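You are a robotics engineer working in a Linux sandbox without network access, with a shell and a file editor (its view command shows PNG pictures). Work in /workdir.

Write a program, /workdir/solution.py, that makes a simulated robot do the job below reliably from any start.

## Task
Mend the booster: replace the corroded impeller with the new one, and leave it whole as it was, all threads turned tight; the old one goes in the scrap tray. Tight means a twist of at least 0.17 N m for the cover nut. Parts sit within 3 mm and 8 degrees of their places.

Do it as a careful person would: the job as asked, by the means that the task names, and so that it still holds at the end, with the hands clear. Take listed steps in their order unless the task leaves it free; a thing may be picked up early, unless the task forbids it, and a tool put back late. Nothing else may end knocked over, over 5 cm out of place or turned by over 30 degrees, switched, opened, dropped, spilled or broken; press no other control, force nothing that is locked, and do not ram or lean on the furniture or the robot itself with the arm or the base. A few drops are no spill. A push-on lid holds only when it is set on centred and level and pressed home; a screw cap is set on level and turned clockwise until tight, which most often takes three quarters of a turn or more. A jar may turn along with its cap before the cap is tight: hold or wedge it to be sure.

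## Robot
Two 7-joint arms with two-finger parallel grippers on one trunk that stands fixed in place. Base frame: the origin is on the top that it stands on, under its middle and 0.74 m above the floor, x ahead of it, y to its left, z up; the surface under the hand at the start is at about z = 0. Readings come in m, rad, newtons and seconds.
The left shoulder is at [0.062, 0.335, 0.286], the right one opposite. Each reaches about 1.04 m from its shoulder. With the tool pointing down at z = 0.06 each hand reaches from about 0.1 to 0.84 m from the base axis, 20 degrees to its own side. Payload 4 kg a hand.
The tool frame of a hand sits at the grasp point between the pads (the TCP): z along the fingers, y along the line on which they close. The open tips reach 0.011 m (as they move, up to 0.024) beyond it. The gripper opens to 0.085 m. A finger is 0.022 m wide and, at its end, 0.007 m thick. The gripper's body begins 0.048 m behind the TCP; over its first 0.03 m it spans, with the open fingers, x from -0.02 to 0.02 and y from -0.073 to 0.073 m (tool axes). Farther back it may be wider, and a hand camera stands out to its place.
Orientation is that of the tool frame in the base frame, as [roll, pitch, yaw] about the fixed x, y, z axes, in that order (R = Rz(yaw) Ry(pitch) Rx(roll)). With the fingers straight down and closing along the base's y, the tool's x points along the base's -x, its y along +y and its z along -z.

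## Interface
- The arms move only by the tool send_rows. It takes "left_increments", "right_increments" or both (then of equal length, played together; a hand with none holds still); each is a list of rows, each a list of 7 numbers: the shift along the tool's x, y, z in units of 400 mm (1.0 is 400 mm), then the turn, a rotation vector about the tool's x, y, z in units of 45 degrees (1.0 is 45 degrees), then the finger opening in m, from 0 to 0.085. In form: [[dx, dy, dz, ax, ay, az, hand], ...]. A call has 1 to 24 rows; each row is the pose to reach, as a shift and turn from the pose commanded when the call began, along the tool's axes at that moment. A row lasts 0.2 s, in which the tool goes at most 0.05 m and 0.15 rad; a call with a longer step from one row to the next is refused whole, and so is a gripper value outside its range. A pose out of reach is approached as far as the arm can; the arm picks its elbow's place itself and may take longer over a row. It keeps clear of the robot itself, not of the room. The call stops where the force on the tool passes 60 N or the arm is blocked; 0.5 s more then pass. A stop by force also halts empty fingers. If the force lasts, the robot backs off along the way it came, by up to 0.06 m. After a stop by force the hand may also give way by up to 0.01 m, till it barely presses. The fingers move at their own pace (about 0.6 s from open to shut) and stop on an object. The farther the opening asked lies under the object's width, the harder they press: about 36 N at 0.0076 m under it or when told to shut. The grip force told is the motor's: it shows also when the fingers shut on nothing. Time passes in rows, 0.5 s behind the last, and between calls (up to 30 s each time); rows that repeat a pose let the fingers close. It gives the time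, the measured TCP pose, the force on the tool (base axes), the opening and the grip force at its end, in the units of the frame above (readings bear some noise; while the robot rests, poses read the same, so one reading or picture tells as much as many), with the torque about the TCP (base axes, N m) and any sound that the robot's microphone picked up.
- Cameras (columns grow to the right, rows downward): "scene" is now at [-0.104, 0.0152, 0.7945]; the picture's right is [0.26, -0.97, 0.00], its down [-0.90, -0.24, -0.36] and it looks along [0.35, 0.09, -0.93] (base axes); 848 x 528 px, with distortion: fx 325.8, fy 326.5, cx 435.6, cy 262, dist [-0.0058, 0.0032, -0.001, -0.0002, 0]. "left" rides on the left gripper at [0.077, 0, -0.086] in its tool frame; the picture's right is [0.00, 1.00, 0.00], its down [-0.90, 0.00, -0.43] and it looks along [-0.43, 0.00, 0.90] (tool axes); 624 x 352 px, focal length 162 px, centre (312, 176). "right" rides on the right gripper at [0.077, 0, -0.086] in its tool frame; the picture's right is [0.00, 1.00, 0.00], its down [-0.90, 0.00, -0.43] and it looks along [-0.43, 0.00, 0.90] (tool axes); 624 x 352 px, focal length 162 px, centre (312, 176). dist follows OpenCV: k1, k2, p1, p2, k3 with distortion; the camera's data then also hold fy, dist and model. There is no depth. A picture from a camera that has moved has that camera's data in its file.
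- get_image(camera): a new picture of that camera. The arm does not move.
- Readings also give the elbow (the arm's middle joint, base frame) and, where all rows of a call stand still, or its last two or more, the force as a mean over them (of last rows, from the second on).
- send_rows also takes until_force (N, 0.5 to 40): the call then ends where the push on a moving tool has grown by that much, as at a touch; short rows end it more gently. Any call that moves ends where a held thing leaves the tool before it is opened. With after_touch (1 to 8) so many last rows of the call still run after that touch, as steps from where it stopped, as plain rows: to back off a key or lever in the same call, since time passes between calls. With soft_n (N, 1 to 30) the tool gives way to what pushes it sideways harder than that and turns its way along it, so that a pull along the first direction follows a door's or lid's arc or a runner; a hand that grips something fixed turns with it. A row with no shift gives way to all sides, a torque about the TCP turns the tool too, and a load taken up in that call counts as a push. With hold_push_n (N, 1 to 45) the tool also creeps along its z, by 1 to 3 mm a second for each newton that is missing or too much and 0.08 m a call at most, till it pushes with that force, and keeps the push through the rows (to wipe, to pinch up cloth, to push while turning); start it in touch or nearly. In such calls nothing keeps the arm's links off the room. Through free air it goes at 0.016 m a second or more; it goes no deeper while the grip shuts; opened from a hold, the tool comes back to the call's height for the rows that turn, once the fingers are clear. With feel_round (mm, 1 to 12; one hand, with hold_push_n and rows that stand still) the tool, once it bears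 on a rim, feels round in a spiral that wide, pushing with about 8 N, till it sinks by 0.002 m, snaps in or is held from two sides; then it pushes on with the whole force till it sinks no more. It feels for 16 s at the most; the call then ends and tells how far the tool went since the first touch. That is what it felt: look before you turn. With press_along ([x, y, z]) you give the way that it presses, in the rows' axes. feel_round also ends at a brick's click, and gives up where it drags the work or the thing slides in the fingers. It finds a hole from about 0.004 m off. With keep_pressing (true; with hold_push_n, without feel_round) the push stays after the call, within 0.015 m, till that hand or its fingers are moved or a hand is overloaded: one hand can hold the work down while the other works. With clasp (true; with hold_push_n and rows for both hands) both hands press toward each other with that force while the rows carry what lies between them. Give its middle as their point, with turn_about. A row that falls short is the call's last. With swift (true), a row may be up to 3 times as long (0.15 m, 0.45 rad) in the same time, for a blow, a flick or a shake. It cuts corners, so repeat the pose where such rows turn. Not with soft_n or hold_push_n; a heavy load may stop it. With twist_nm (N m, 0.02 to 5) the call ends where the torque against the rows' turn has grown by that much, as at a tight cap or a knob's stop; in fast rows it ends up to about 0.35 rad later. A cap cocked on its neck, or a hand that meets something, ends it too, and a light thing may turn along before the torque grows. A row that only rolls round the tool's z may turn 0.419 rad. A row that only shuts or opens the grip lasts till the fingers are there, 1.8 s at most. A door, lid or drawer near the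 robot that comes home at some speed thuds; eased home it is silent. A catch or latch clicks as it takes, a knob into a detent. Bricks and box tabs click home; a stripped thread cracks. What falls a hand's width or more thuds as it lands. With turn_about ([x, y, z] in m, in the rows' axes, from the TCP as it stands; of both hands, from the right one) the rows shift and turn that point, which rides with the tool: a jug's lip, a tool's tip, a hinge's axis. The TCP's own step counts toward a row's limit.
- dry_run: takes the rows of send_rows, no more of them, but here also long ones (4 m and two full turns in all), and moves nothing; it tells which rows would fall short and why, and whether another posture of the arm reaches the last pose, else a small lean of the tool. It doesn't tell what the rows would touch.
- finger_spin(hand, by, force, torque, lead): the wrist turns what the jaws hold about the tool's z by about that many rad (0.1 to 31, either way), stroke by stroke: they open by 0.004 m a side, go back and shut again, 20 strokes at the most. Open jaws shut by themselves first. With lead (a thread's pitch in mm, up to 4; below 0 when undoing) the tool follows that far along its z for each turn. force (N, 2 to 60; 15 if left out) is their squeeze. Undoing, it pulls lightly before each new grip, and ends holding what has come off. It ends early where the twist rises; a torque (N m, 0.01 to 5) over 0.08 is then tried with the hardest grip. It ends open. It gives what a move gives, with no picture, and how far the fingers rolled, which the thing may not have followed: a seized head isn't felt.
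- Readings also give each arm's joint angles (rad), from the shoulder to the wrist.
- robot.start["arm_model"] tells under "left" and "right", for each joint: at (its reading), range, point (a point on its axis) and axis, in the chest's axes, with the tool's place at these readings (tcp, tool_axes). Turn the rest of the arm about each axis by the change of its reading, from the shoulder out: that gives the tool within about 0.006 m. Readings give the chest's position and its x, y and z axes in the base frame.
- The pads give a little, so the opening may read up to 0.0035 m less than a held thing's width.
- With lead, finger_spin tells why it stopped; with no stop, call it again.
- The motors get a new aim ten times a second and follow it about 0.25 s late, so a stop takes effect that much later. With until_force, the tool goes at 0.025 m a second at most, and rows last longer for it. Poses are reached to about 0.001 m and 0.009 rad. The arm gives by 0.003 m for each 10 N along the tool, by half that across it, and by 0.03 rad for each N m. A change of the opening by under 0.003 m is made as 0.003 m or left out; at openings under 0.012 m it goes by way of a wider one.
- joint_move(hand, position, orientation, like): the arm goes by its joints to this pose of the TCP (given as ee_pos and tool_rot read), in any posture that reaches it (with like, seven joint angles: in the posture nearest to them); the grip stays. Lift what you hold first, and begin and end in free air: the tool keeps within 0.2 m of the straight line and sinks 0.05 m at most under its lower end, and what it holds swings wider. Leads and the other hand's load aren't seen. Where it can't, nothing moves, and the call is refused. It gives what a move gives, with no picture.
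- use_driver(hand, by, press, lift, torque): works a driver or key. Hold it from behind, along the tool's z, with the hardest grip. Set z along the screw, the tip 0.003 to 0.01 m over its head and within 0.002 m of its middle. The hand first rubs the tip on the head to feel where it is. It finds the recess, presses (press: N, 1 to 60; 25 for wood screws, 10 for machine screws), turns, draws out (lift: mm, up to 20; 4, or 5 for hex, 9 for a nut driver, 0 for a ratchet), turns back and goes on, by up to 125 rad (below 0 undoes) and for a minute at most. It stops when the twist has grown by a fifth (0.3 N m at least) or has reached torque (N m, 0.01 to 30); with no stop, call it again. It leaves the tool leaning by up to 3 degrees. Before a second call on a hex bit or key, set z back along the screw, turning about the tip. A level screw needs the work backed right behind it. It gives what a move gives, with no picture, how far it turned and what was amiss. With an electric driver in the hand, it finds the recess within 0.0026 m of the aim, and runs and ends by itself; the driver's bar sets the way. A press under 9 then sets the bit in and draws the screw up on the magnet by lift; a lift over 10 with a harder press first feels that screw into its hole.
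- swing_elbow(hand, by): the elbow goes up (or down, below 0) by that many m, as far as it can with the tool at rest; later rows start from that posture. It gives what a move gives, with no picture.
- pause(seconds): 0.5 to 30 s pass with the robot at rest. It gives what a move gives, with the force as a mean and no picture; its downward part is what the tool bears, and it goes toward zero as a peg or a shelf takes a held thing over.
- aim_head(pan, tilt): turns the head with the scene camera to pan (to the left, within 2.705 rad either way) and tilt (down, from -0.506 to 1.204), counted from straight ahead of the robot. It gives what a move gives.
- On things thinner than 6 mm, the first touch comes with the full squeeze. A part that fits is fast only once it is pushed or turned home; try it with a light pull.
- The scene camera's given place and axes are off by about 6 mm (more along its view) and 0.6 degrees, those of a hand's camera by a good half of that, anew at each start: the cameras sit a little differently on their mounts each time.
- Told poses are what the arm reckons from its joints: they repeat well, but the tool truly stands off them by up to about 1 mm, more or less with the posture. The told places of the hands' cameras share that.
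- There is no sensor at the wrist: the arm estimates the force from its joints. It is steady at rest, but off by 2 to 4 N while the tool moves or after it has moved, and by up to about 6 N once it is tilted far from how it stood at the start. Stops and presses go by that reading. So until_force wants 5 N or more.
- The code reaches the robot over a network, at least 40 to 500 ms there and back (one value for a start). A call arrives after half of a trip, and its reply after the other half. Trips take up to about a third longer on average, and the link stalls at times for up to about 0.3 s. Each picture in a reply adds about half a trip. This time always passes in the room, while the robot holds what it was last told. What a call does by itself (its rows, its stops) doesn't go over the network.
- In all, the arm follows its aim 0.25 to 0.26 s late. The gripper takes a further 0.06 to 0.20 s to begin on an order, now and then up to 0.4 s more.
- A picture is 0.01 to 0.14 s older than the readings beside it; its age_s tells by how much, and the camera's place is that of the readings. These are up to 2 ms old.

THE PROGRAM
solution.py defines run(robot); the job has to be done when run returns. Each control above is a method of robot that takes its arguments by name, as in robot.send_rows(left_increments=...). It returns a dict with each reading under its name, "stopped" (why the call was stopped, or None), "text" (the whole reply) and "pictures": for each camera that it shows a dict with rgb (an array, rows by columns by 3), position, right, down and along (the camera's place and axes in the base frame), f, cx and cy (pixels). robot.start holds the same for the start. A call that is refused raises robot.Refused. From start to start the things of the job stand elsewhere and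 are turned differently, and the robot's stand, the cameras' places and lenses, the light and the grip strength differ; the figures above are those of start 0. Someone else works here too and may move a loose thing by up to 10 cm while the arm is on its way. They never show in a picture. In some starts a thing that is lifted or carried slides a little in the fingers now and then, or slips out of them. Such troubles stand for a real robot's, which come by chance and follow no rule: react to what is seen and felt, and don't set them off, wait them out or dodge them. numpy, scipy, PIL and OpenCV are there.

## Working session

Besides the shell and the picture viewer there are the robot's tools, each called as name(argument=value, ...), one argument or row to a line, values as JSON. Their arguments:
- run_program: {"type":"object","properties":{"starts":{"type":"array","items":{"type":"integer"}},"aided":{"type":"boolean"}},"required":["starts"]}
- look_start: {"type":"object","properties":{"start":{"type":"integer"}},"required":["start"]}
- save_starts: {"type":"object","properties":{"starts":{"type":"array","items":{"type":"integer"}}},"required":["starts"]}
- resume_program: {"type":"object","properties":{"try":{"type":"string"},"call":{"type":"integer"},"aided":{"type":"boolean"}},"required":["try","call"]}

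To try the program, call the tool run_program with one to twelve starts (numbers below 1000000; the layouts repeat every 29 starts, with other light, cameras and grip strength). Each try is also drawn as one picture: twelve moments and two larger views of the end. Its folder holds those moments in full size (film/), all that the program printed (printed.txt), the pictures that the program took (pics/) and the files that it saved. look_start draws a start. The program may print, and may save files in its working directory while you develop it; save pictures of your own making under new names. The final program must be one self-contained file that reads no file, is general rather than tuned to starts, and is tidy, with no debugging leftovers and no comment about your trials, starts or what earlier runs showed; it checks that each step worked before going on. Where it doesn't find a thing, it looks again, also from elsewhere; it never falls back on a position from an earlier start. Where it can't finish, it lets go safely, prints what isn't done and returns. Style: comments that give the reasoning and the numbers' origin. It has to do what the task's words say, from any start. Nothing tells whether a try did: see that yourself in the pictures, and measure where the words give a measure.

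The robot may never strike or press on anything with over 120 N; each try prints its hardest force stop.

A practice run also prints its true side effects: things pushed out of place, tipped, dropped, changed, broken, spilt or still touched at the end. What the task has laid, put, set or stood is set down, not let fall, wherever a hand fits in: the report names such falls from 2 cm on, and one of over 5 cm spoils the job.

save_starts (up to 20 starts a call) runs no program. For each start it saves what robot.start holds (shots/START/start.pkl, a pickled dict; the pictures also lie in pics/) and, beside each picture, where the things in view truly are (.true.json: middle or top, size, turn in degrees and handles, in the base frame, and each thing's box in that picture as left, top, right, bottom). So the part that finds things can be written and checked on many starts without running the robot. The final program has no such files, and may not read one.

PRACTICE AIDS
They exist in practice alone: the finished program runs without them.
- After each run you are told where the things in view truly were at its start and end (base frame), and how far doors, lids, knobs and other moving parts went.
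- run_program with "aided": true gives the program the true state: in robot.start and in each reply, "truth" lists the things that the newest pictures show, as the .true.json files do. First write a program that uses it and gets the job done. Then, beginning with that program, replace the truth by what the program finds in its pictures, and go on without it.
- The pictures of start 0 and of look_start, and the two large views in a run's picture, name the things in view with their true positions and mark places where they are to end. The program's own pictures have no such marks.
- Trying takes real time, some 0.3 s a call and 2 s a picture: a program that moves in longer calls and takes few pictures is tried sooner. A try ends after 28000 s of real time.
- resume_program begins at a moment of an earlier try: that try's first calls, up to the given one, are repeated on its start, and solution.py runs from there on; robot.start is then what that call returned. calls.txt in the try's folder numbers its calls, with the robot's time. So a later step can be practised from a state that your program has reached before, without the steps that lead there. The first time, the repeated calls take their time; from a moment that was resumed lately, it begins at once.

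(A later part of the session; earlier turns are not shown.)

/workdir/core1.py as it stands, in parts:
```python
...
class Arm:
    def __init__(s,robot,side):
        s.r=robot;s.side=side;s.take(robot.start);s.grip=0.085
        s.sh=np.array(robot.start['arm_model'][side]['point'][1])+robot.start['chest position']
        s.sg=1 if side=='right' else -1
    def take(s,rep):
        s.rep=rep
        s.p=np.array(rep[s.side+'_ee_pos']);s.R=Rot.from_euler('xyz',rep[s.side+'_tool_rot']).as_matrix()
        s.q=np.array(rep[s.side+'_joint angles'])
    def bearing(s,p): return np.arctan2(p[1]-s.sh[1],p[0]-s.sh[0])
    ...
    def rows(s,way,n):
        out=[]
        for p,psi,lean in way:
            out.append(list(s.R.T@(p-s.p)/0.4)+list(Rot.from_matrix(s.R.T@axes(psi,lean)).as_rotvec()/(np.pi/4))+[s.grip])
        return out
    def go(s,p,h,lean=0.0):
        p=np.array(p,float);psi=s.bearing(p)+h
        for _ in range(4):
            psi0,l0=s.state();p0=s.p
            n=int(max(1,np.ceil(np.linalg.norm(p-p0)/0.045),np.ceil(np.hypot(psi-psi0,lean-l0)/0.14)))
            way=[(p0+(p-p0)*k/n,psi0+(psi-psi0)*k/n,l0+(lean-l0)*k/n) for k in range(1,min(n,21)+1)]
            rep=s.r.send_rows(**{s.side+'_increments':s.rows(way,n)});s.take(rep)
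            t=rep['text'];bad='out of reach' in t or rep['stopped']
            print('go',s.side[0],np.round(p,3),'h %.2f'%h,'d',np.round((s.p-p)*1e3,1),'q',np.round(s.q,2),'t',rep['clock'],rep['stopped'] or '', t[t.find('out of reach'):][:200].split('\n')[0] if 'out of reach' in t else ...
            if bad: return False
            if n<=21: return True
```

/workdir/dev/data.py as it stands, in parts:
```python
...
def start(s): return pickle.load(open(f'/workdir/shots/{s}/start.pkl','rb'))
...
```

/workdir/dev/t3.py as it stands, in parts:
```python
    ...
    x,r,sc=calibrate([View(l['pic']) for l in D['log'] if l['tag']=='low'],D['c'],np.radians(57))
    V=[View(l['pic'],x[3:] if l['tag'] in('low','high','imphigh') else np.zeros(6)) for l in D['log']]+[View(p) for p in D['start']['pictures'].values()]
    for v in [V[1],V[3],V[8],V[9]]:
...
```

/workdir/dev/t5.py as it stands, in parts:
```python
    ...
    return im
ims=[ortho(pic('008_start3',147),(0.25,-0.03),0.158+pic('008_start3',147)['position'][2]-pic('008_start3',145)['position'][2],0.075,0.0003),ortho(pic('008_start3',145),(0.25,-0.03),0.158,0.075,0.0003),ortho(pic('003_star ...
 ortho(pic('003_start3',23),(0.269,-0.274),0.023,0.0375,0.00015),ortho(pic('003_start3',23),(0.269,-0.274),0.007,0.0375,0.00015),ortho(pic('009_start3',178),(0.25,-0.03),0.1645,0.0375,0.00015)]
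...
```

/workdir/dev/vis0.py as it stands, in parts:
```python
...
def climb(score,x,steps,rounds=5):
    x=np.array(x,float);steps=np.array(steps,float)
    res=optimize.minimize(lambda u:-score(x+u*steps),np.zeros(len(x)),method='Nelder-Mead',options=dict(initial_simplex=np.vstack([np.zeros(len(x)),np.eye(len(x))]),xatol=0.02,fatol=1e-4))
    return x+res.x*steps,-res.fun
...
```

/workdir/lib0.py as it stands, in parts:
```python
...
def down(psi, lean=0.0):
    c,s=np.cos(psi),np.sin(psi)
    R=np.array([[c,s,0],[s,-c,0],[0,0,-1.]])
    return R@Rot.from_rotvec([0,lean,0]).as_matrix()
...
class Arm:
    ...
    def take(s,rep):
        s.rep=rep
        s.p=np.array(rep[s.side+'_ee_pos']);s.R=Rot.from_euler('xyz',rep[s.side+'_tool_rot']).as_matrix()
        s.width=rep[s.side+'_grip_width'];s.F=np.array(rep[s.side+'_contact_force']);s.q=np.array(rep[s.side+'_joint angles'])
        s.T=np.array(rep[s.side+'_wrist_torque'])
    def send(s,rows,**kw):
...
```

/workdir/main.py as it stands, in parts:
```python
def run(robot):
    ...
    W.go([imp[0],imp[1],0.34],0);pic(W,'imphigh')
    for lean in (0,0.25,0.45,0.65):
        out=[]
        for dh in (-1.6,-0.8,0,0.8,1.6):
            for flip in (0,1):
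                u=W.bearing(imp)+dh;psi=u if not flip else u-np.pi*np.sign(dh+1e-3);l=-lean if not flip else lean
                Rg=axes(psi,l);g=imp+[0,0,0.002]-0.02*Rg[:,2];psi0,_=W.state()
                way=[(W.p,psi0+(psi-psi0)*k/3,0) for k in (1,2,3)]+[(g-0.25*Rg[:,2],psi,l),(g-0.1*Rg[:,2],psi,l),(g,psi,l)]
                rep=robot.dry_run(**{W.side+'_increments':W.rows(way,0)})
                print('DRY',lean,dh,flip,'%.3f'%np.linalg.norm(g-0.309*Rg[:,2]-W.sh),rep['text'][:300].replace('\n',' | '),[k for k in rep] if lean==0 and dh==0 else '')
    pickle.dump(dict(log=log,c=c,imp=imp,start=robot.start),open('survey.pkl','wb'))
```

View /workdir/v/m1.png

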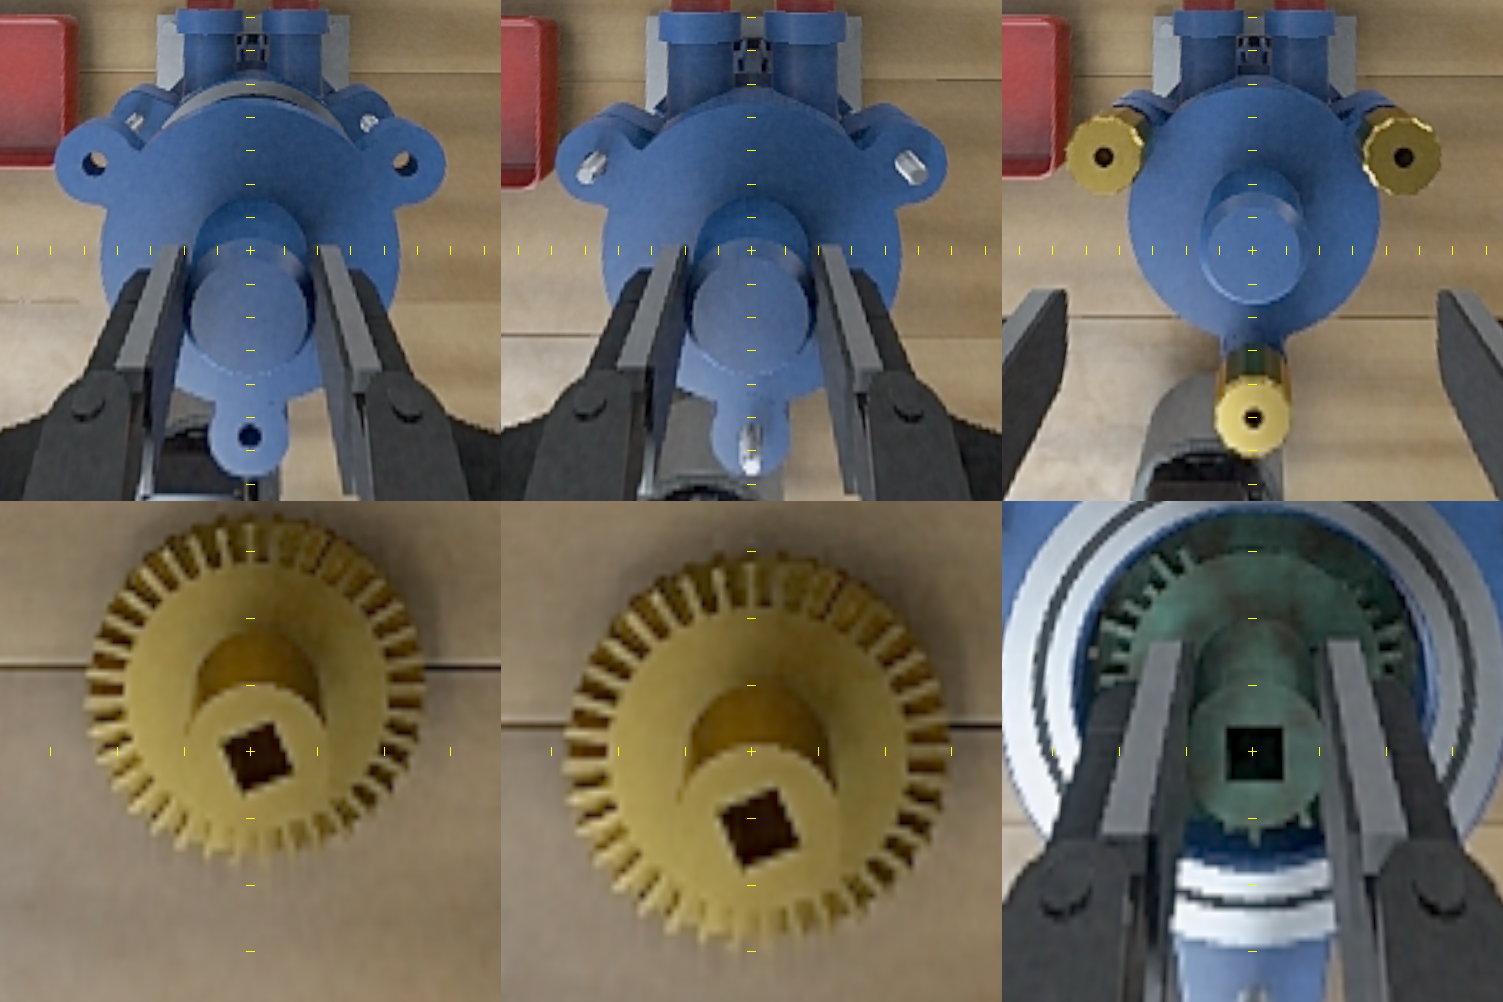

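```bash
mkdir -p /workdir/src && cd /workdir/src && cat > a_head.py <<'EOF'
"""Mend the booster pump: nuts off, cover off, impellers swapped, cover on, nuts tight.

The arm nearer the pump does the whole job. It first calibrates its hand camera on the
three nuts and maps the bench. Every loose part is looked at again just before it is
gripped, measured in the hand, checked for sliding before it is fitted, and set down by
touch. Lengths are in m, angles in rad, forces in N, all in the base frame.
"""
from dataclasses import dataclass, replace

import cv2
import numpy as np
from scipy import ndimage, optimize
from scipy.spatial.transform import Rotation

UP = np.array([0.0, 0.0, 1.0])
TURN = 2 * np.pi

# The pump, as measured in rectified pictures and by touch. Heights are above the bench.
STUD_CIRCLE = 0.054     # radius on which the three studs stand
STUD_TOP = 0.166
COVER_SEAT = 0.150      # underside of the seated cover
NUT_SEAT = 0.158        # top of the cover's plate, underside of a tight nut
IMPELLER_SEAT = 0.1415  # underside of the seated impeller
BORE = 0.0084           # side of the impellers' square bore; the shaft's is 0.008
PITCH = 0.001           # of the studs' thread
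THREAD_TURNS = 6.0      # from tight to free
TRAY_FLOOR = 0.004
TRAY_RIM = 0.028

# The hand and the arm.
WIDE = 0.085            # full opening
PAD_SPOT = 0.0185       # parts are held this far beyond the TCP, 5 mm short of the tips
WRIST = 0.309           # from the TCP back to the middle of the wrist (arm model)
REACH = (0.265, 0.70)   # from shoulder to wrist, set by the range of the elbow
TWIST = 2.3             # heading either side of neutral; joint 7 ends at 3.05
HOVER = 0.06            # the last look at a part is taken this far above its grasp
OVERVIEW = 0.34         # TCP height for wide looks; the leaflets are 0.265 high


@dataclass(frozen=True)
class Kind:
    """What the program knows of one sort of part when it lies upright."""
    colour: str
    radius: float   # of its footprint
    body: float     # radius of the patch of colour that it is found by
    height: float
    width: float    # of what the fingers take: the nut itself, the hub, the knob
    ledge: float    # height of what the fingertips have to stay above
    hold: float     # height of the pads' spot; the tips then stay 4 mm or more over the ledge
    period: float   # it looks the same after this turn


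NUT = Kind('brass', 0.0125, 0.012, 0.018, 0.0245, 0.0, 0.0125, TURN)
COVER = Kind('blue', 0.066, 0.045, 0.031, 0.032, 0.008, 0.0245, TURN / 3)
NEW_IMPELLER = Kind('brass', 0.029, 0.028, 0.023, 0.021, 0.007, 0.017, TURN / 4)
OLD_IMPELLER = replace(NEW_IMPELLER, colour='green')
TRAY = Kind('red', 0.075, 0.06, TRAY_RIM, 0.0, 0.0, 0.0, TURN / 2)


@dataclass(eq=False)
class Part:
    """A loose thing and where it was last seen."""
    name: str
    kind: Kind
    centre: np.ndarray = None
    yaw: float = 0.0    # of the bore's sides, or of the cover's first ear

    @property
    def base(self):
        return self.centre[2] - self.kind.height / 2

    @property
    def top(self):
        return self.centre + UP * self.kind.height / 2


class Trouble(Exception):
    """A step did not work."""


class Dropped(Trouble):
    """The part in the hand has left it."""


# ---------------------------------------------------------------- geometry

def fold(angle, period=TURN):
    """The equivalent angle that is nearest to zero."""
    return (angle + period / 2) % period - period / 2


def toward(angle):
    return np.array([np.cos(angle), np.sin(angle), 0.0])


def at_height(point, z):
    return np.array([point[0], point[1], z])


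def apart(a, b):
    """Distance along the bench."""
    return np.hypot(a[..., 0] - b[..., 0], a[..., 1] - b[..., 1])


def circle(radius, count=24, first=0.0):
    angles = first + np.arange(count) * TURN / count
    return radius * np.column_stack([np.cos(angles), np.sin(angles), np.zeros(count)])


def square(side, yaw):
    """Points on the sides of a square, short of its corners, which blur."""
    edge = [(side / 2, along, 0.0) for along in np.linspace(-0.3, 0.3, 5) * BORE]
    return np.concatenate([Rotation.from_rotvec(UP * (yaw + k * TURN / 4)).apply(edge)
                           for k in range(4)])


def grid(centre, half, step):
    """A level square of points."""
    line = np.arange(-half, half + step / 2, step)
    x, y = np.meshgrid(line, line, indexing='ij')
    return centre + np.stack([x, y, np.zeros_like(x)], axis=-1)


def ramp(value, low, high):
    return np.clip((value - low) / (high - low), 0, 1)


def peak(scores):
    return np.unravel_index(np.argmax(scores), scores.shape)


@dataclass(frozen=True)
class Pose:
    """A pose of the tool, fingers down.

    The camera stands out toward `heading`, which is not wrapped, as the way that the
    wrist is wound matters. `lean` tips the tool about the closing line, camera up.
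    """
    point: np.ndarray
    heading: float
    lean: float = 0.0

    @property
    def axes(self):
        ahead, across = toward(self.heading), toward(self.heading - TURN / 4)
        cos, sin = np.cos(self.lean), np.sin(self.lean)
        return np.column_stack([cos * ahead + sin * UP, across, sin * ahead - cos * UP])

    def moved(self, shift, turn=0.0):
        return Pose(self.point + shift, self.heading + turn, self.lean)

    def at_height(self, z):
        return Pose(at_height(self.point, z), self.heading, self.lean)


EOF
cat > b_see.py <<'EOF'
# ---------------------------------------------------------------- seeing

class View:
    """One picture, with its camera's geometry and the colours that matter."""

    def __init__(self, picture, mount=np.zeros(6), opening=None):
        self.picture = picture
        self.focal = np.array([picture['f'], picture.get('fy', picture['f'])])
        self.middle = np.array([picture['cx'], picture['cy']]) - 0.5
        self.set_mount(mount)

        # Colours are told apart by the logarithms of channel ratios, which shadows leave
        # alone. Typical (red/green, green/blue): bench (0.2, 0.45), brass (0.25, 1.1),
        # pump (-0.55, -0.5), corroded impeller (-0.4, 0.2), tray (1.3, 0).
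        rgb = picture['rgb'].astype(np.float32)
        red, green, blue = np.moveaxis(np.log(cv2.GaussianBlur(rgb, (0, 0), 0.6) + 3), 2, 0)
        self.warm, self.yellow = red - green, green - blue
        off_hue = np.maximum(abs(self.warm - 0.2) - 0.1, 0)
        self.colours = {
            'blue': ramp(blue - red, 0.25, 0.75) * ramp(-self.yellow, 0.05, 0.2),
            'brass': ramp(self.yellow - 1.5 * off_hue, 0.58, 0.82),
            'green': ramp(-self.warm, 0.0, 0.15) * ramp(self.yellow, -0.05, 0.05),
            'red': ramp(self.warm - np.maximum(self.yellow, 0), 0.4, 0.7)}
        self.light = np.log(rgb.sum(axis=2) + 12)
        self.blue_light = np.log(np.maximum(rgb[..., 2] - rgb[..., 0], 0) + 15)

        # A hand's fingers fill its picture from row 200 down, but for the gap between
        # them, which is 0.135 m from the camera and ends at the palm in row 265.
        self.open = np.ones(rgb.shape[:2], np.float32)
        if opening is not None:
            self.open[200:] = 0
            gap, column = int(self.focal[0] * opening / 2 / 0.135), int(self.middle[0])
            self.open[200:265, column - gap:column + gap + 1] = 1

    def set_mount(self, mount):
        """Correct the told camera pose by a shift and a turn in the camera's own axes."""
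        told = np.column_stack([self.picture[axis] for axis in ('right', 'down', 'along')])
        self.position = self.picture['position'] + told @ mount[:3]
        self.axes = told @ Rotation.from_rotvec(mount[3:]).as_matrix()

    def project(self, points):
        """Column and row of base-frame points; far outside for those behind the camera."""
        local = (points - self.position) @ self.axes
        ahead = local[..., 2] > 0.02
        x, y = (local[..., k] / np.where(ahead, local[..., 2], 1) for k in (0, 1))
        k1, k2, p1, p2, k3 = self.picture.get('dist', np.zeros(5))
        r2 = np.minimum(x * x + y * y, 4)
        radial = 1 + r2 * (k1 + r2 * (k2 + r2 * k3))
        bent = np.stack([x * radial + 2 * p1 * x * y + p2 * (r2 + 2 * x * x),
                         y * radial + 2 * p2 * x * y + p1 * (r2 + 2 * y * y)], axis=-1)
        return np.where(ahead[..., None], bent * self.focal + self.middle, -99)

    def sample(self, image, points):
        pixels = self.project(points)
        return ndimage.map_coordinates(image, [pixels[..., 1], pixels[..., 0]], order=1)

    def behind(self, points, centre, radius, heights):
        """Which points a level disc round `centre` hides, at any of these heights."""
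        hidden = np.zeros(points.shape[:-1], bool)
        for z in heights:
            share = (z - points[..., 2:]) / (self.position[2] - points[..., 2:])
            crossing = points + share * (self.position - points)
            hidden |= (apart(crossing, centre) < radius) & (share[..., 0] > 0)
        return hidden

    def bare_bench(self, near):
        """Mask of the pixels that show bare wood, like that round the point `near`."""
        ring = np.concatenate([at_height(near, 0) + circle(r, 60) for r in (0.12, 0.16, 0.2)])
        warm, yellow = self.sample(self.warm, ring), self.sample(self.yellow, ring)
        woody = (abs(warm - 0.25) < 0.25) & (abs(yellow - 0.45) < 0.25)
        wood = (np.median(warm[woody]), np.median(yellow[woody])) if woody.any() else (0.2, 0.45)
        # Black things take on the room's warm light, so small dark patches are left out too.
        around = cv2.morphologyEx(self.light, cv2.MORPH_CLOSE, np.ones((21, 21), np.uint8))
        mask = ((abs(self.warm - wood[0]) < 0.13) & (abs(self.yellow - wood[1]) < 0.17)
                & (self.light > around - 0.4) & (self.light > np.log(70)))
        mask = cv2.medianBlur(mask.astype(np.uint8), 3)
        return cv2.erode(mask, np.ones((3, 3), np.uint8)) * self.open


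def ring_mean(image, step, outer, inner=0.0):
    """Mean over a disc or a ring round each cell of a level grid."""
    cells = grid(np.zeros(3), step * np.ceil(outer / step), step)
    distance = apart(cells, np.zeros(3))
    kernel = ((distance >= inner) & (distance <= outer)).astype(np.float32)
    return cv2.filter2D(image.astype(np.float32), -1, kernel / kernel.sum(),
                        borderType=cv2.BORDER_CONSTANT)


def climb(score, start, steps):
    """The nearby maximum of a score, and its value."""
    count = len(steps)
    best = optimize.minimize(
        lambda move: -score(start + move * steps), np.zeros(count), method='Nelder-Mead',
        options=dict(initial_simplex=np.vstack([np.zeros(count), np.eye(count)]), xatol=0.02))
    return start + best.x * steps, -best.fun


def rim_contrast(view, image, centres, inside, outside):
    """How much darker it is just inside a rim; the root favours rims dark all round."""
    centres = centres[..., None, :]
    drop = view.sample(image, centres + outside) - view.sample(image, centres + inside)
    return np.sqrt(np.maximum(drop, 0) + 0.01).mean(axis=-1) ** 2


def fit_hole(view, image, near, reach, radius):
    """Centre and contrast of a round hole in the level plane through `near`."""
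    cells = grid(near, reach, 0.0005)
    rough = rim_contrast(view, image, cells, circle(radius - 0.0014), circle(radius + 0.0014))
    rims = circle(radius - 0.0008), circle(radius + 0.0008)
    xy, contrast = climb(lambda xy: rim_contrast(view, image, at_height(xy, near[2]), *rims),
                         cells[peak(rough)][:2], np.full(2, 0.0004))
    return at_height(xy, near[2]), contrast


def fit_nut(view, near, reach):
    """Middle of a nut's top, no yaw, and how plainly its hole (radius 0.0033) shows."""
    top, contrast = fit_hole(view, view.light, near, reach, 0.0033)
    return top, 0.0, contrast


def fit_impeller(view, near, reach):
    """Middle and yaw of the square bore in a hub's top, and how plainly it shows."""
    cells, yaws = grid(near, reach, 0.0006), np.radians(np.arange(0, 90, 10))
    rough = np.array([rim_contrast(view, view.light, cells, square(BORE - 0.003, yaw),
                                   square(BORE + 0.003, yaw)) for yaw in yaws])
    best = peak(rough)
    bright = np.exp(view.light)     # a blurred edge is symmetric in light, not in its logarithm
    bright /= view.sample(bright, cells[best[1:]] + circle(0.008)).mean() + 1

    def score(fit):
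        centre = at_height(fit, near[2])
        return np.mean(view.sample(bright, centre + square(BORE + 0.0018, fit[2]))
                       - view.sample(bright, centre + square(BORE - 0.0018, fit[2])))

    fit, _ = climb(score, np.append(cells[best[1:]][:2], yaws[best[0]]),
                   np.array([0.0004, 0.0004, 0.06]))
    return at_height(fit, near[2]), fit[2], rough[best]


def fit_cover(view, near, reach):
    """Middle of the cover's top and its yaw, by its three holes, and how plainly they show."""
    knob = COVER.height - COVER.ledge
    cells, yaws = grid(near - UP * knob, reach, 0.001), np.radians(np.arange(0, 120, 1.5))
    wide = grid(near - UP * knob, reach + STUD_CIRCLE + 0.002, 0.001)
    holes = rim_contrast(view, view.blue_light, wide, circle(0.0021, 12), circle(0.0051, 12))
    rough = []
    for yaw in yaws:
        spots = (cells[..., None, :] + circle(STUD_CIRCLE, 3, yaw) - wide[0, 0]) / 0.001
        found = ndimage.map_coordinates(holes, [spots[..., 0], spots[..., 1]], order=1)
        rough.append(np.log(found + 0.01).sum(axis=-1))
    best = peak(np.array(rough))
    ears = circle(STUD_CIRCLE, 3, yaws[best[0]])
    fits = [fit_hole(view, view.blue_light, cells[best[1:]] + ear, 0.002, 0.0036) for ear in ears]
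    found = np.array([centre for centre, _ in fits])
    centre = found.mean(axis=0)
    yaw = yaws[best[0]] + np.cross(ears, found - centre)[:, 2].mean() / STUD_CIRCLE ** 2
    # Holes that are not where a level cover has them mean that it is tilted.
    misfit = apart(found, centre + circle(STUD_CIRCLE, 3, yaw)).max()
    contrast = min(contrast for _, contrast in fits) if misfit < 0.0012 else 0.0
    return centre + UP * knob, yaw, contrast


FITS = {NUT: fit_nut, COVER: fit_cover, NEW_IMPELLER: fit_impeller, OLD_IMPELLER: fit_impeller}
PLAIN = 0.3     # holes and bores give a contrast of 0.5 to 2, other spots under 0.2


def measure(view, part, reach):
    """The part as this close view shows it, or None unless it is plainly there, upright."""
    top, yaw, contrast = FITS[part.kind](view, part.top, reach)
    if contrast < PLAIN:
        return None
    return replace(part, centre=top - UP * part.kind.height / 2,
                   yaw=part.yaw + fold(yaw - part.yaw, part.kind.period))


def patch_scores(view, kind, cells, step, visible):
    """For each cell, how like a lone patch of this kind's colour and size it looks (0 to 1)."""
    colour = view.sample(view.colours[kind.colour], cells) * visible
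    means = []
    for ring in ((kind.body,), (1.2 * kind.radius + 0.016, 1.2 * kind.radius + 0.006)):
        seen = ring_mean(visible, step, *ring)
        means.append(ring_mean(colour, step, *ring) / np.maximum(seen, 0.7))
    return np.clip(means[0] - 1.5 * means[1], 0, 1)


def spot_pump(view, near, half):
    """Score, axis and first stud's bearing of the best blue disc with three brass nuts.

    The pump scores about 0.85; its pictures on the leaflet stay under 0.45.
    """
    step, yaws = 0.004, np.radians(np.arange(0, 120, 8))
    cells = grid(at_height(near, NUT_SEAT + 0.014), half, step)
    cover = ramp(ring_mean(view.sample(view.colours['blue'], cells), step, 0.038), 0.5, 0.9)
    brass = view.sample(view.colours['brass'], cells)
    nuts = np.sqrt(np.clip(ring_mean(brass, step, 0.011) - ring_mean(brass, step, 0.028, 0.02),
                           0, 1))
    scores = np.array([cover * np.mean([ndimage.shift(nuts, -stud[:2] / step, order=0)
                                        for stud in circle(STUD_CIRCLE, 3, yaw)], axis=0)
                       for yaw in yaws])
    best = peak(scores)
    return scores[best], at_height(cells[best[1:]], 0), yaws[best[0]]


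def calibrate(views, axis, yaw):
    """The pump's axis and yaw and the camera's mount, from views of the nuts all round.

    An error of the mount turns with the hand and the pump does not, which parts the two;
    the studs' known circle gives the camera's height. Also returns the median misfit in px.
    """
    def tops(fit):
        for view in views:
            view.set_mount(fit[3:])
        return at_height(fit, NUT_SEAT + NUT.height) + circle(STUD_CIRCLE, 3, fit[2])

    def misfits(fit, seen):
        points = tops(fit)
        pixels = np.array([view.project(points) for view in views])
        # Holes are found to about 0.4 px; the mount is off by about 4 mm and 0.006 rad.
        return np.concatenate([(pixels - seen).ravel() / 0.4, fit[3:6] / 0.004, fit[6:] / 0.006])

    fit = np.concatenate([axis[:2], [yaw], np.zeros(6)])
    for reach in (0.014, 0.003):
        points = tops(fit)
        seen = np.array([[view.project(fit_nut(view, point, reach)[0]) for point in points]
                         for view in views])
        fit = optimize.least_squares(misfits, fit, args=(seen,), loss='soft_l1', x_scale=0.001).x
    return at_height(fit, 0), fit[2], fit[3:], 0.4 * np.median(abs(misfits(fit, seen)[:-6]))


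EOF
cat > c_arm.py <<'EOF'
# ---------------------------------------------------------------- moving

@dataclass(frozen=True)
class Hold:
    """How a part sits in the hand."""
    part: Part
    offset: np.ndarray  # of its centre from the TCP, in tool axes
    yaw: float          # its yaw less the tool's heading
    lean: float         # the tool's lean at which it is upright

    def pose_for(self, centre, heading):
        pose = Pose(centre, heading, self.lean)
        return pose.moved(-pose.axes @ self.offset)

    def carried(self, pose):
        """The part as it should be with the tool at this pose."""
        return replace(self.part, centre=pose.point + pose.axes @ self.offset,
                       yaw=pose.heading + self.yaw)


class Arm:
    """One arm: its readings, its camera and its plain moves."""

    def __init__(self, robot, side):
        self.robot, self.side = robot, side
        self.sign = 1 if side == 'left' else -1
        self.shoulder = np.add(robot.start['arm_model'][side]['point'][1],
                               robot.start['chest position'])
        self.mount = np.zeros(6)
        self.hold = None
        self.read(robot.start)
        self.opening = min(self.width, WIDE)

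    def read(self, reply):
        point = np.array(reply[self.side + '_ee_pos'])
        self.axes = Rotation.from_euler('xyz', reply[self.side + '_tool_rot']).as_matrix()
        # Joint 7 tells which way the wrist is wound: it is near zero at the neutral heading.
        wound = self.neutral(point) - self.sign * reply[self.side + '_joint angles'][6]
        heading = wound + fold(np.arctan2(self.axes[0, 1], -self.axes[1, 1]) - wound)
        self.pose = Pose(point, heading, np.arctan2(self.axes[2, 0], -self.axes[2, 2]))
        self.width = reply[self.side + '_grip_width']
        self.force = np.array(reply[self.side + '_contact_force'])
        self.twist = reply[self.side + '_wrist_torque'][2]

    def neutral(self, point):
        """The heading straight away from the shoulder, which leaves the wrist unwound."""
        return np.arctan2(point[1] - self.shoulder[1], point[0] - self.shoulder[0])

    def unwound(self, heading, point, period=TURN):
        """The equivalent heading that is nearest to neutral at this point."""
        return self.neutral(point) + fold(heading - self.neutral(point), period)

    def winding(self, pose):
        return pose.heading - self.neutral(pose.point)

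    def reaches(self, pose, spare=0.0):
        stretch = np.linalg.norm(pose.point - WRIST * pose.axes[:, 2] - self.shoulder)
        return REACH[0] + spare < stretch < REACH[1] - spare and abs(self.winding(pose)) <= TWIST

    def look(self):
        picture = self.robot.get_image(camera=self.side)['pictures'][self.side]
        return View(picture, self.mount, self.width)

    def row(self, shift=(0, 0, 0), turn=(0, 0, 0)):
        return [*np.divide(shift, 0.4), *np.divide(turn, TURN / 8), self.opening]

    def rows_to(self, poses):
        return [self.row(self.axes.T @ (pose.point - self.pose.point),
                         Rotation.from_matrix(self.axes.T @ pose.axes).as_rotvec())
                for pose in poses]

    def send(self, rows, **stops):
        """Play rows. Returns whether a stop ended them early."""
        reply = self.robot.send_rows(**{self.side + '_increments': rows}, **stops)
        self.read(reply)
        if self.hold and self.width < self.hold.part.kind.width - 0.005:
            lost, self.hold = self.hold, None
            lost.part.centre = lost.carried(self.pose).centre
            raise Dropped(f'the {lost.part.name} slipped out of the hand')
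        if 'out of reach' in reply['text']:
            raise Trouble('a pose was out of reach')
        return bool(reply['stopped'])

    def follow(self, poses):
        """Go through free air. Calls stay under half a turn, where a rotation vector flips."""
        for first in range(0, len(poses), 21):
            if self.send(self.rows_to(poses[first:first + 21])):
                raise Trouble('the arm was stopped on its way')

    def can_follow(self, poses):
        """Ask the robot, which also knows its joint limits and its own body."""
        keys = poses[::-int(np.ceil(len(poses) / 20))][::-1]
        return 'fall short' not in self.robot.dry_run(
            **{self.side + '_increments': self.rows_to(keys)})['text']

    def line(self, start, goal):
        """Poses from start to goal, round the shoulder, as the arm cannot pass close to it."""
        ends = [np.array([apart(pose.point, self.shoulder), self.neutral(pose.point),
                          pose.point[2], pose.heading, pose.lean]) for pose in (start, goal)]
        out, swing, rise, turn, tip = ends[1] - ends[0]
        length = np.linalg.norm([out, swing * max(ends[0][0], ends[1][0]), rise])
        # A row may go 0.05 m and 0.15 rad; parts are carried at half that speed.
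        count = max(length / (0.025 if self.hold else 0.045), np.hypot(turn, tip) / 0.135, 1)
        steps = np.linspace(ends[0], ends[1], int(np.ceil(count)) + 1)[1:]
        return [Pose(at_height(self.shoulder + radius * toward(bearing), z), heading, lean)
                for radius, bearing, z, heading, lean in steps]

    def settle(self, pose):
        """Go to a pose close by, then take out the millimetre that a move may leave."""
        for _ in range(4):
            self.follow(self.line(self.pose, pose))
            if (np.linalg.norm(self.pose.point - pose.point) < 0.0003
                    and np.linalg.norm(self.axes - pose.axes) < 0.008):
                return

    def shift_up(self, rise, step=0.02, **stops):
        """Go straight up or down from the pose last commanded, which holds in contact too."""
        count = min(24, int(np.ceil(abs(rise) / step)))
        shifts = np.linspace(0, rise, count + 1)[1:]
        return self.send([self.row(self.axes[2] * shift) for shift in shifts], **stops)

    def touch_down(self, lowest, force=7):
        """Sink till the hand meets something, to `lowest` at most. Returns whether it did."""
        return self.shift_up(lowest - self.pose.point[2], 0.004, until_force=force)

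    def set_fingers(self, opening):
        self.opening = min(max(opening, 0.0), WIDE)
        self.send([self.row()])

    def screw(self, angle, step=0.41, **stops):
        """Roll clockwise, seen from above (or back, below 0), following the thread."""
        angles = np.linspace(0, angle, int(np.ceil(abs(angle) / step)) + 1)[1:]
        return self.send([self.row(UP * PITCH * a / TURN, UP * a) for a in angles], **stops)


def hand_shape(opening):
    """Balls (x, y, z, radius in tool axes) that wrap the hand; the first 8 are the fingers."""
    half = opening / 2
    balls = [(x, side * (half + 0.004), z, 0.006)
             for x in (-0.006, 0.006) for side in (-1, 1) for z in (0.018, 0.0)]
    for side in (-1, 1):
        balls += [(0, side * (half + 0.014), -0.035, 0.018),    # finger links
                  (0, side * (0.04 + half / 3), -0.07, 0.02),   # knuckles
                  (0.062, side * 0.03, -0.155, 0.024)]          # housing on the wrist
    balls += [(0.08, 0, -0.097, 0.024), (-0.04, 0, -0.1, 0.022)]    # camera, box opposite
    balls += [(0, 0, -0.07, 0.025), (0, 0, -WRIST, 0.055)]
    balls += [(0, 0, -z, 0.04) for z in np.arange(0.115, 0.28, 0.025)]
    return np.array(balls)


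class Bench:
    """What stands in the hand's way: the pump, the robot, the loose parts and all else."""

    CELL = 0.01
    LAYERS = 30     # nothing on the bench is higher than the leaflets

    def __init__(self, axis, pipes, shoulders, parts):
        self.axis, self.parts = axis, parts
        self.cells = grid(axis, 0.6, self.CELL)
        ahead, across = toward(pipes), toward(pipes + TURN / 4)
        # Upright cylinders (centre, radius, top), measured in side views.
        self.pump = [(axis, 0.053, NUT_SEAT), (axis, 0.017, COVER_SEAT + COVER.height)]
        self.pump += [(axis + stud, 0.0125, NUT_SEAT + NUT.height)
                      for stud in circle(STUD_CIRCLE, 3, pipes + TURN / 2)]
        for side in (-1, 1):
            self.pump += [(axis + 0.065 * ahead + side * 0.025 * across, 0.02, 0.15),   # pipes
                          (axis - 0.062 * ahead + side * 0.017 * across, 0.023, 0.11)]  # box
        # The arms' feet; the head post's foot, the plate on it and its pole, which leans back.
        self.body = [(shoulder, 0.05, 0.35) for shoulder in shoulders]
        self.body += [(np.zeros(3), 0.05, 0.07)]
        self.body += [(x * toward(0), 0.032, 0.105) for x in np.arange(-0.11, 0.06, 0.04)]
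        self.body += [(-0.16 * z * toward(0), 0.03, z + 0.15) for z in np.arange(0.05, 0.7, 0.15)]

    def carve(self, views):
        """Map the rest: space through which some view sees bare wood is empty."""
        levels = (np.arange(self.LAYERS) + 0.5) * self.CELL
        voxels = self.cells[:, :, None] + levels[:, None] * UP
        empty = np.zeros(voxels.shape[:3], bool)
        for view in views:
            empty |= view.sample(view.bare_bench(self.axis), voxels) > 0.9
        # Things stand on the bench, so a column ends at its first empty voxel.
        heights = ndimage.grey_closing(np.cumprod(~empty, axis=2).sum(axis=2), 3) * self.CELL
        for part in self.lying():
            own = apart(self.cells, part.centre) < part.kind.radius + 0.02
            heights[own & (heights < 0.15)] = 0
        self.floor_gap = ndimage.distance_transform_edt(heights == 0) * self.CELL
        # The cylinders fit the pump and the robot more closely than their outlines do.
        heights[apart(self.cells, self.axis) < 0.115] = 0
        for centre, radius, _ in self.body:
            heights[apart(self.cells, centre) < radius + 0.03] = 0
        levels = (np.arange(self.LAYERS + 10) + 0.5) * self.CELL
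        self.gap = (ndimage.distance_transform_edt(levels > heights[..., None]) - 0.5) * self.CELL

    def lying(self, but=None):
        """The loose things that lie on the bench."""
        return [part for part in self.parts
                if part is not but and part.centre is not None and part.base < 0.05]

    def room_round(self, but):
        """For each cell, the distance along the bench to whatever is nearest."""
        return np.min([self.floor_gap - self.CELL / 2]
                      + [apart(self.cells, part.centre) - part.kind.radius
                         for part in self.lying(but)], axis=0)

    def clearance(self, poses, opening, hold=None, but=None, pump=True):
        """For each pose, the least gap between the hand, with its load, and anything else."""
        balls = hand_shape(opening)
        hand = slice(8, len(balls))
        if hold:
            kind, but = hold.part.kind, hold.part
            rim = circle(kind.radius, 12) - UP * kind.height / 2
            rim = hold.offset + rim @ Pose(UP, 0.0, hold.lean).axes
            balls = np.vstack([balls, np.column_stack([rim, np.zeros(len(rim))])])
        points = np.array([pose.point + balls[:, :3] @ pose.axes.T for pose in poses])
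        index = (points - self.cells[0, 0] - UP * self.CELL / 2) / self.CELL
        gaps = ndimage.map_coordinates(self.gap, np.moveaxis(index, 2, 0), order=1, mode='nearest')
        gaps[:, hand] = np.minimum(gaps[:, hand], points[:, hand, 2])
        loose = [(part.centre, part.kind.radius, part.top[2]) for part in self.lying(but)]
        for centre, radius, top in self.body + loose + (self.pump if pump else []):
            out, over = apart(points, centre) - radius, points[..., 2] - top
            outside = np.hypot(np.maximum(out, 0), np.maximum(over, 0))
            gaps = np.minimum(gaps, outside + np.minimum(np.maximum(out, over), 0))
        return (gaps - balls[:, 3]).min(axis=1)


EOF
```

```text
(no output)
```

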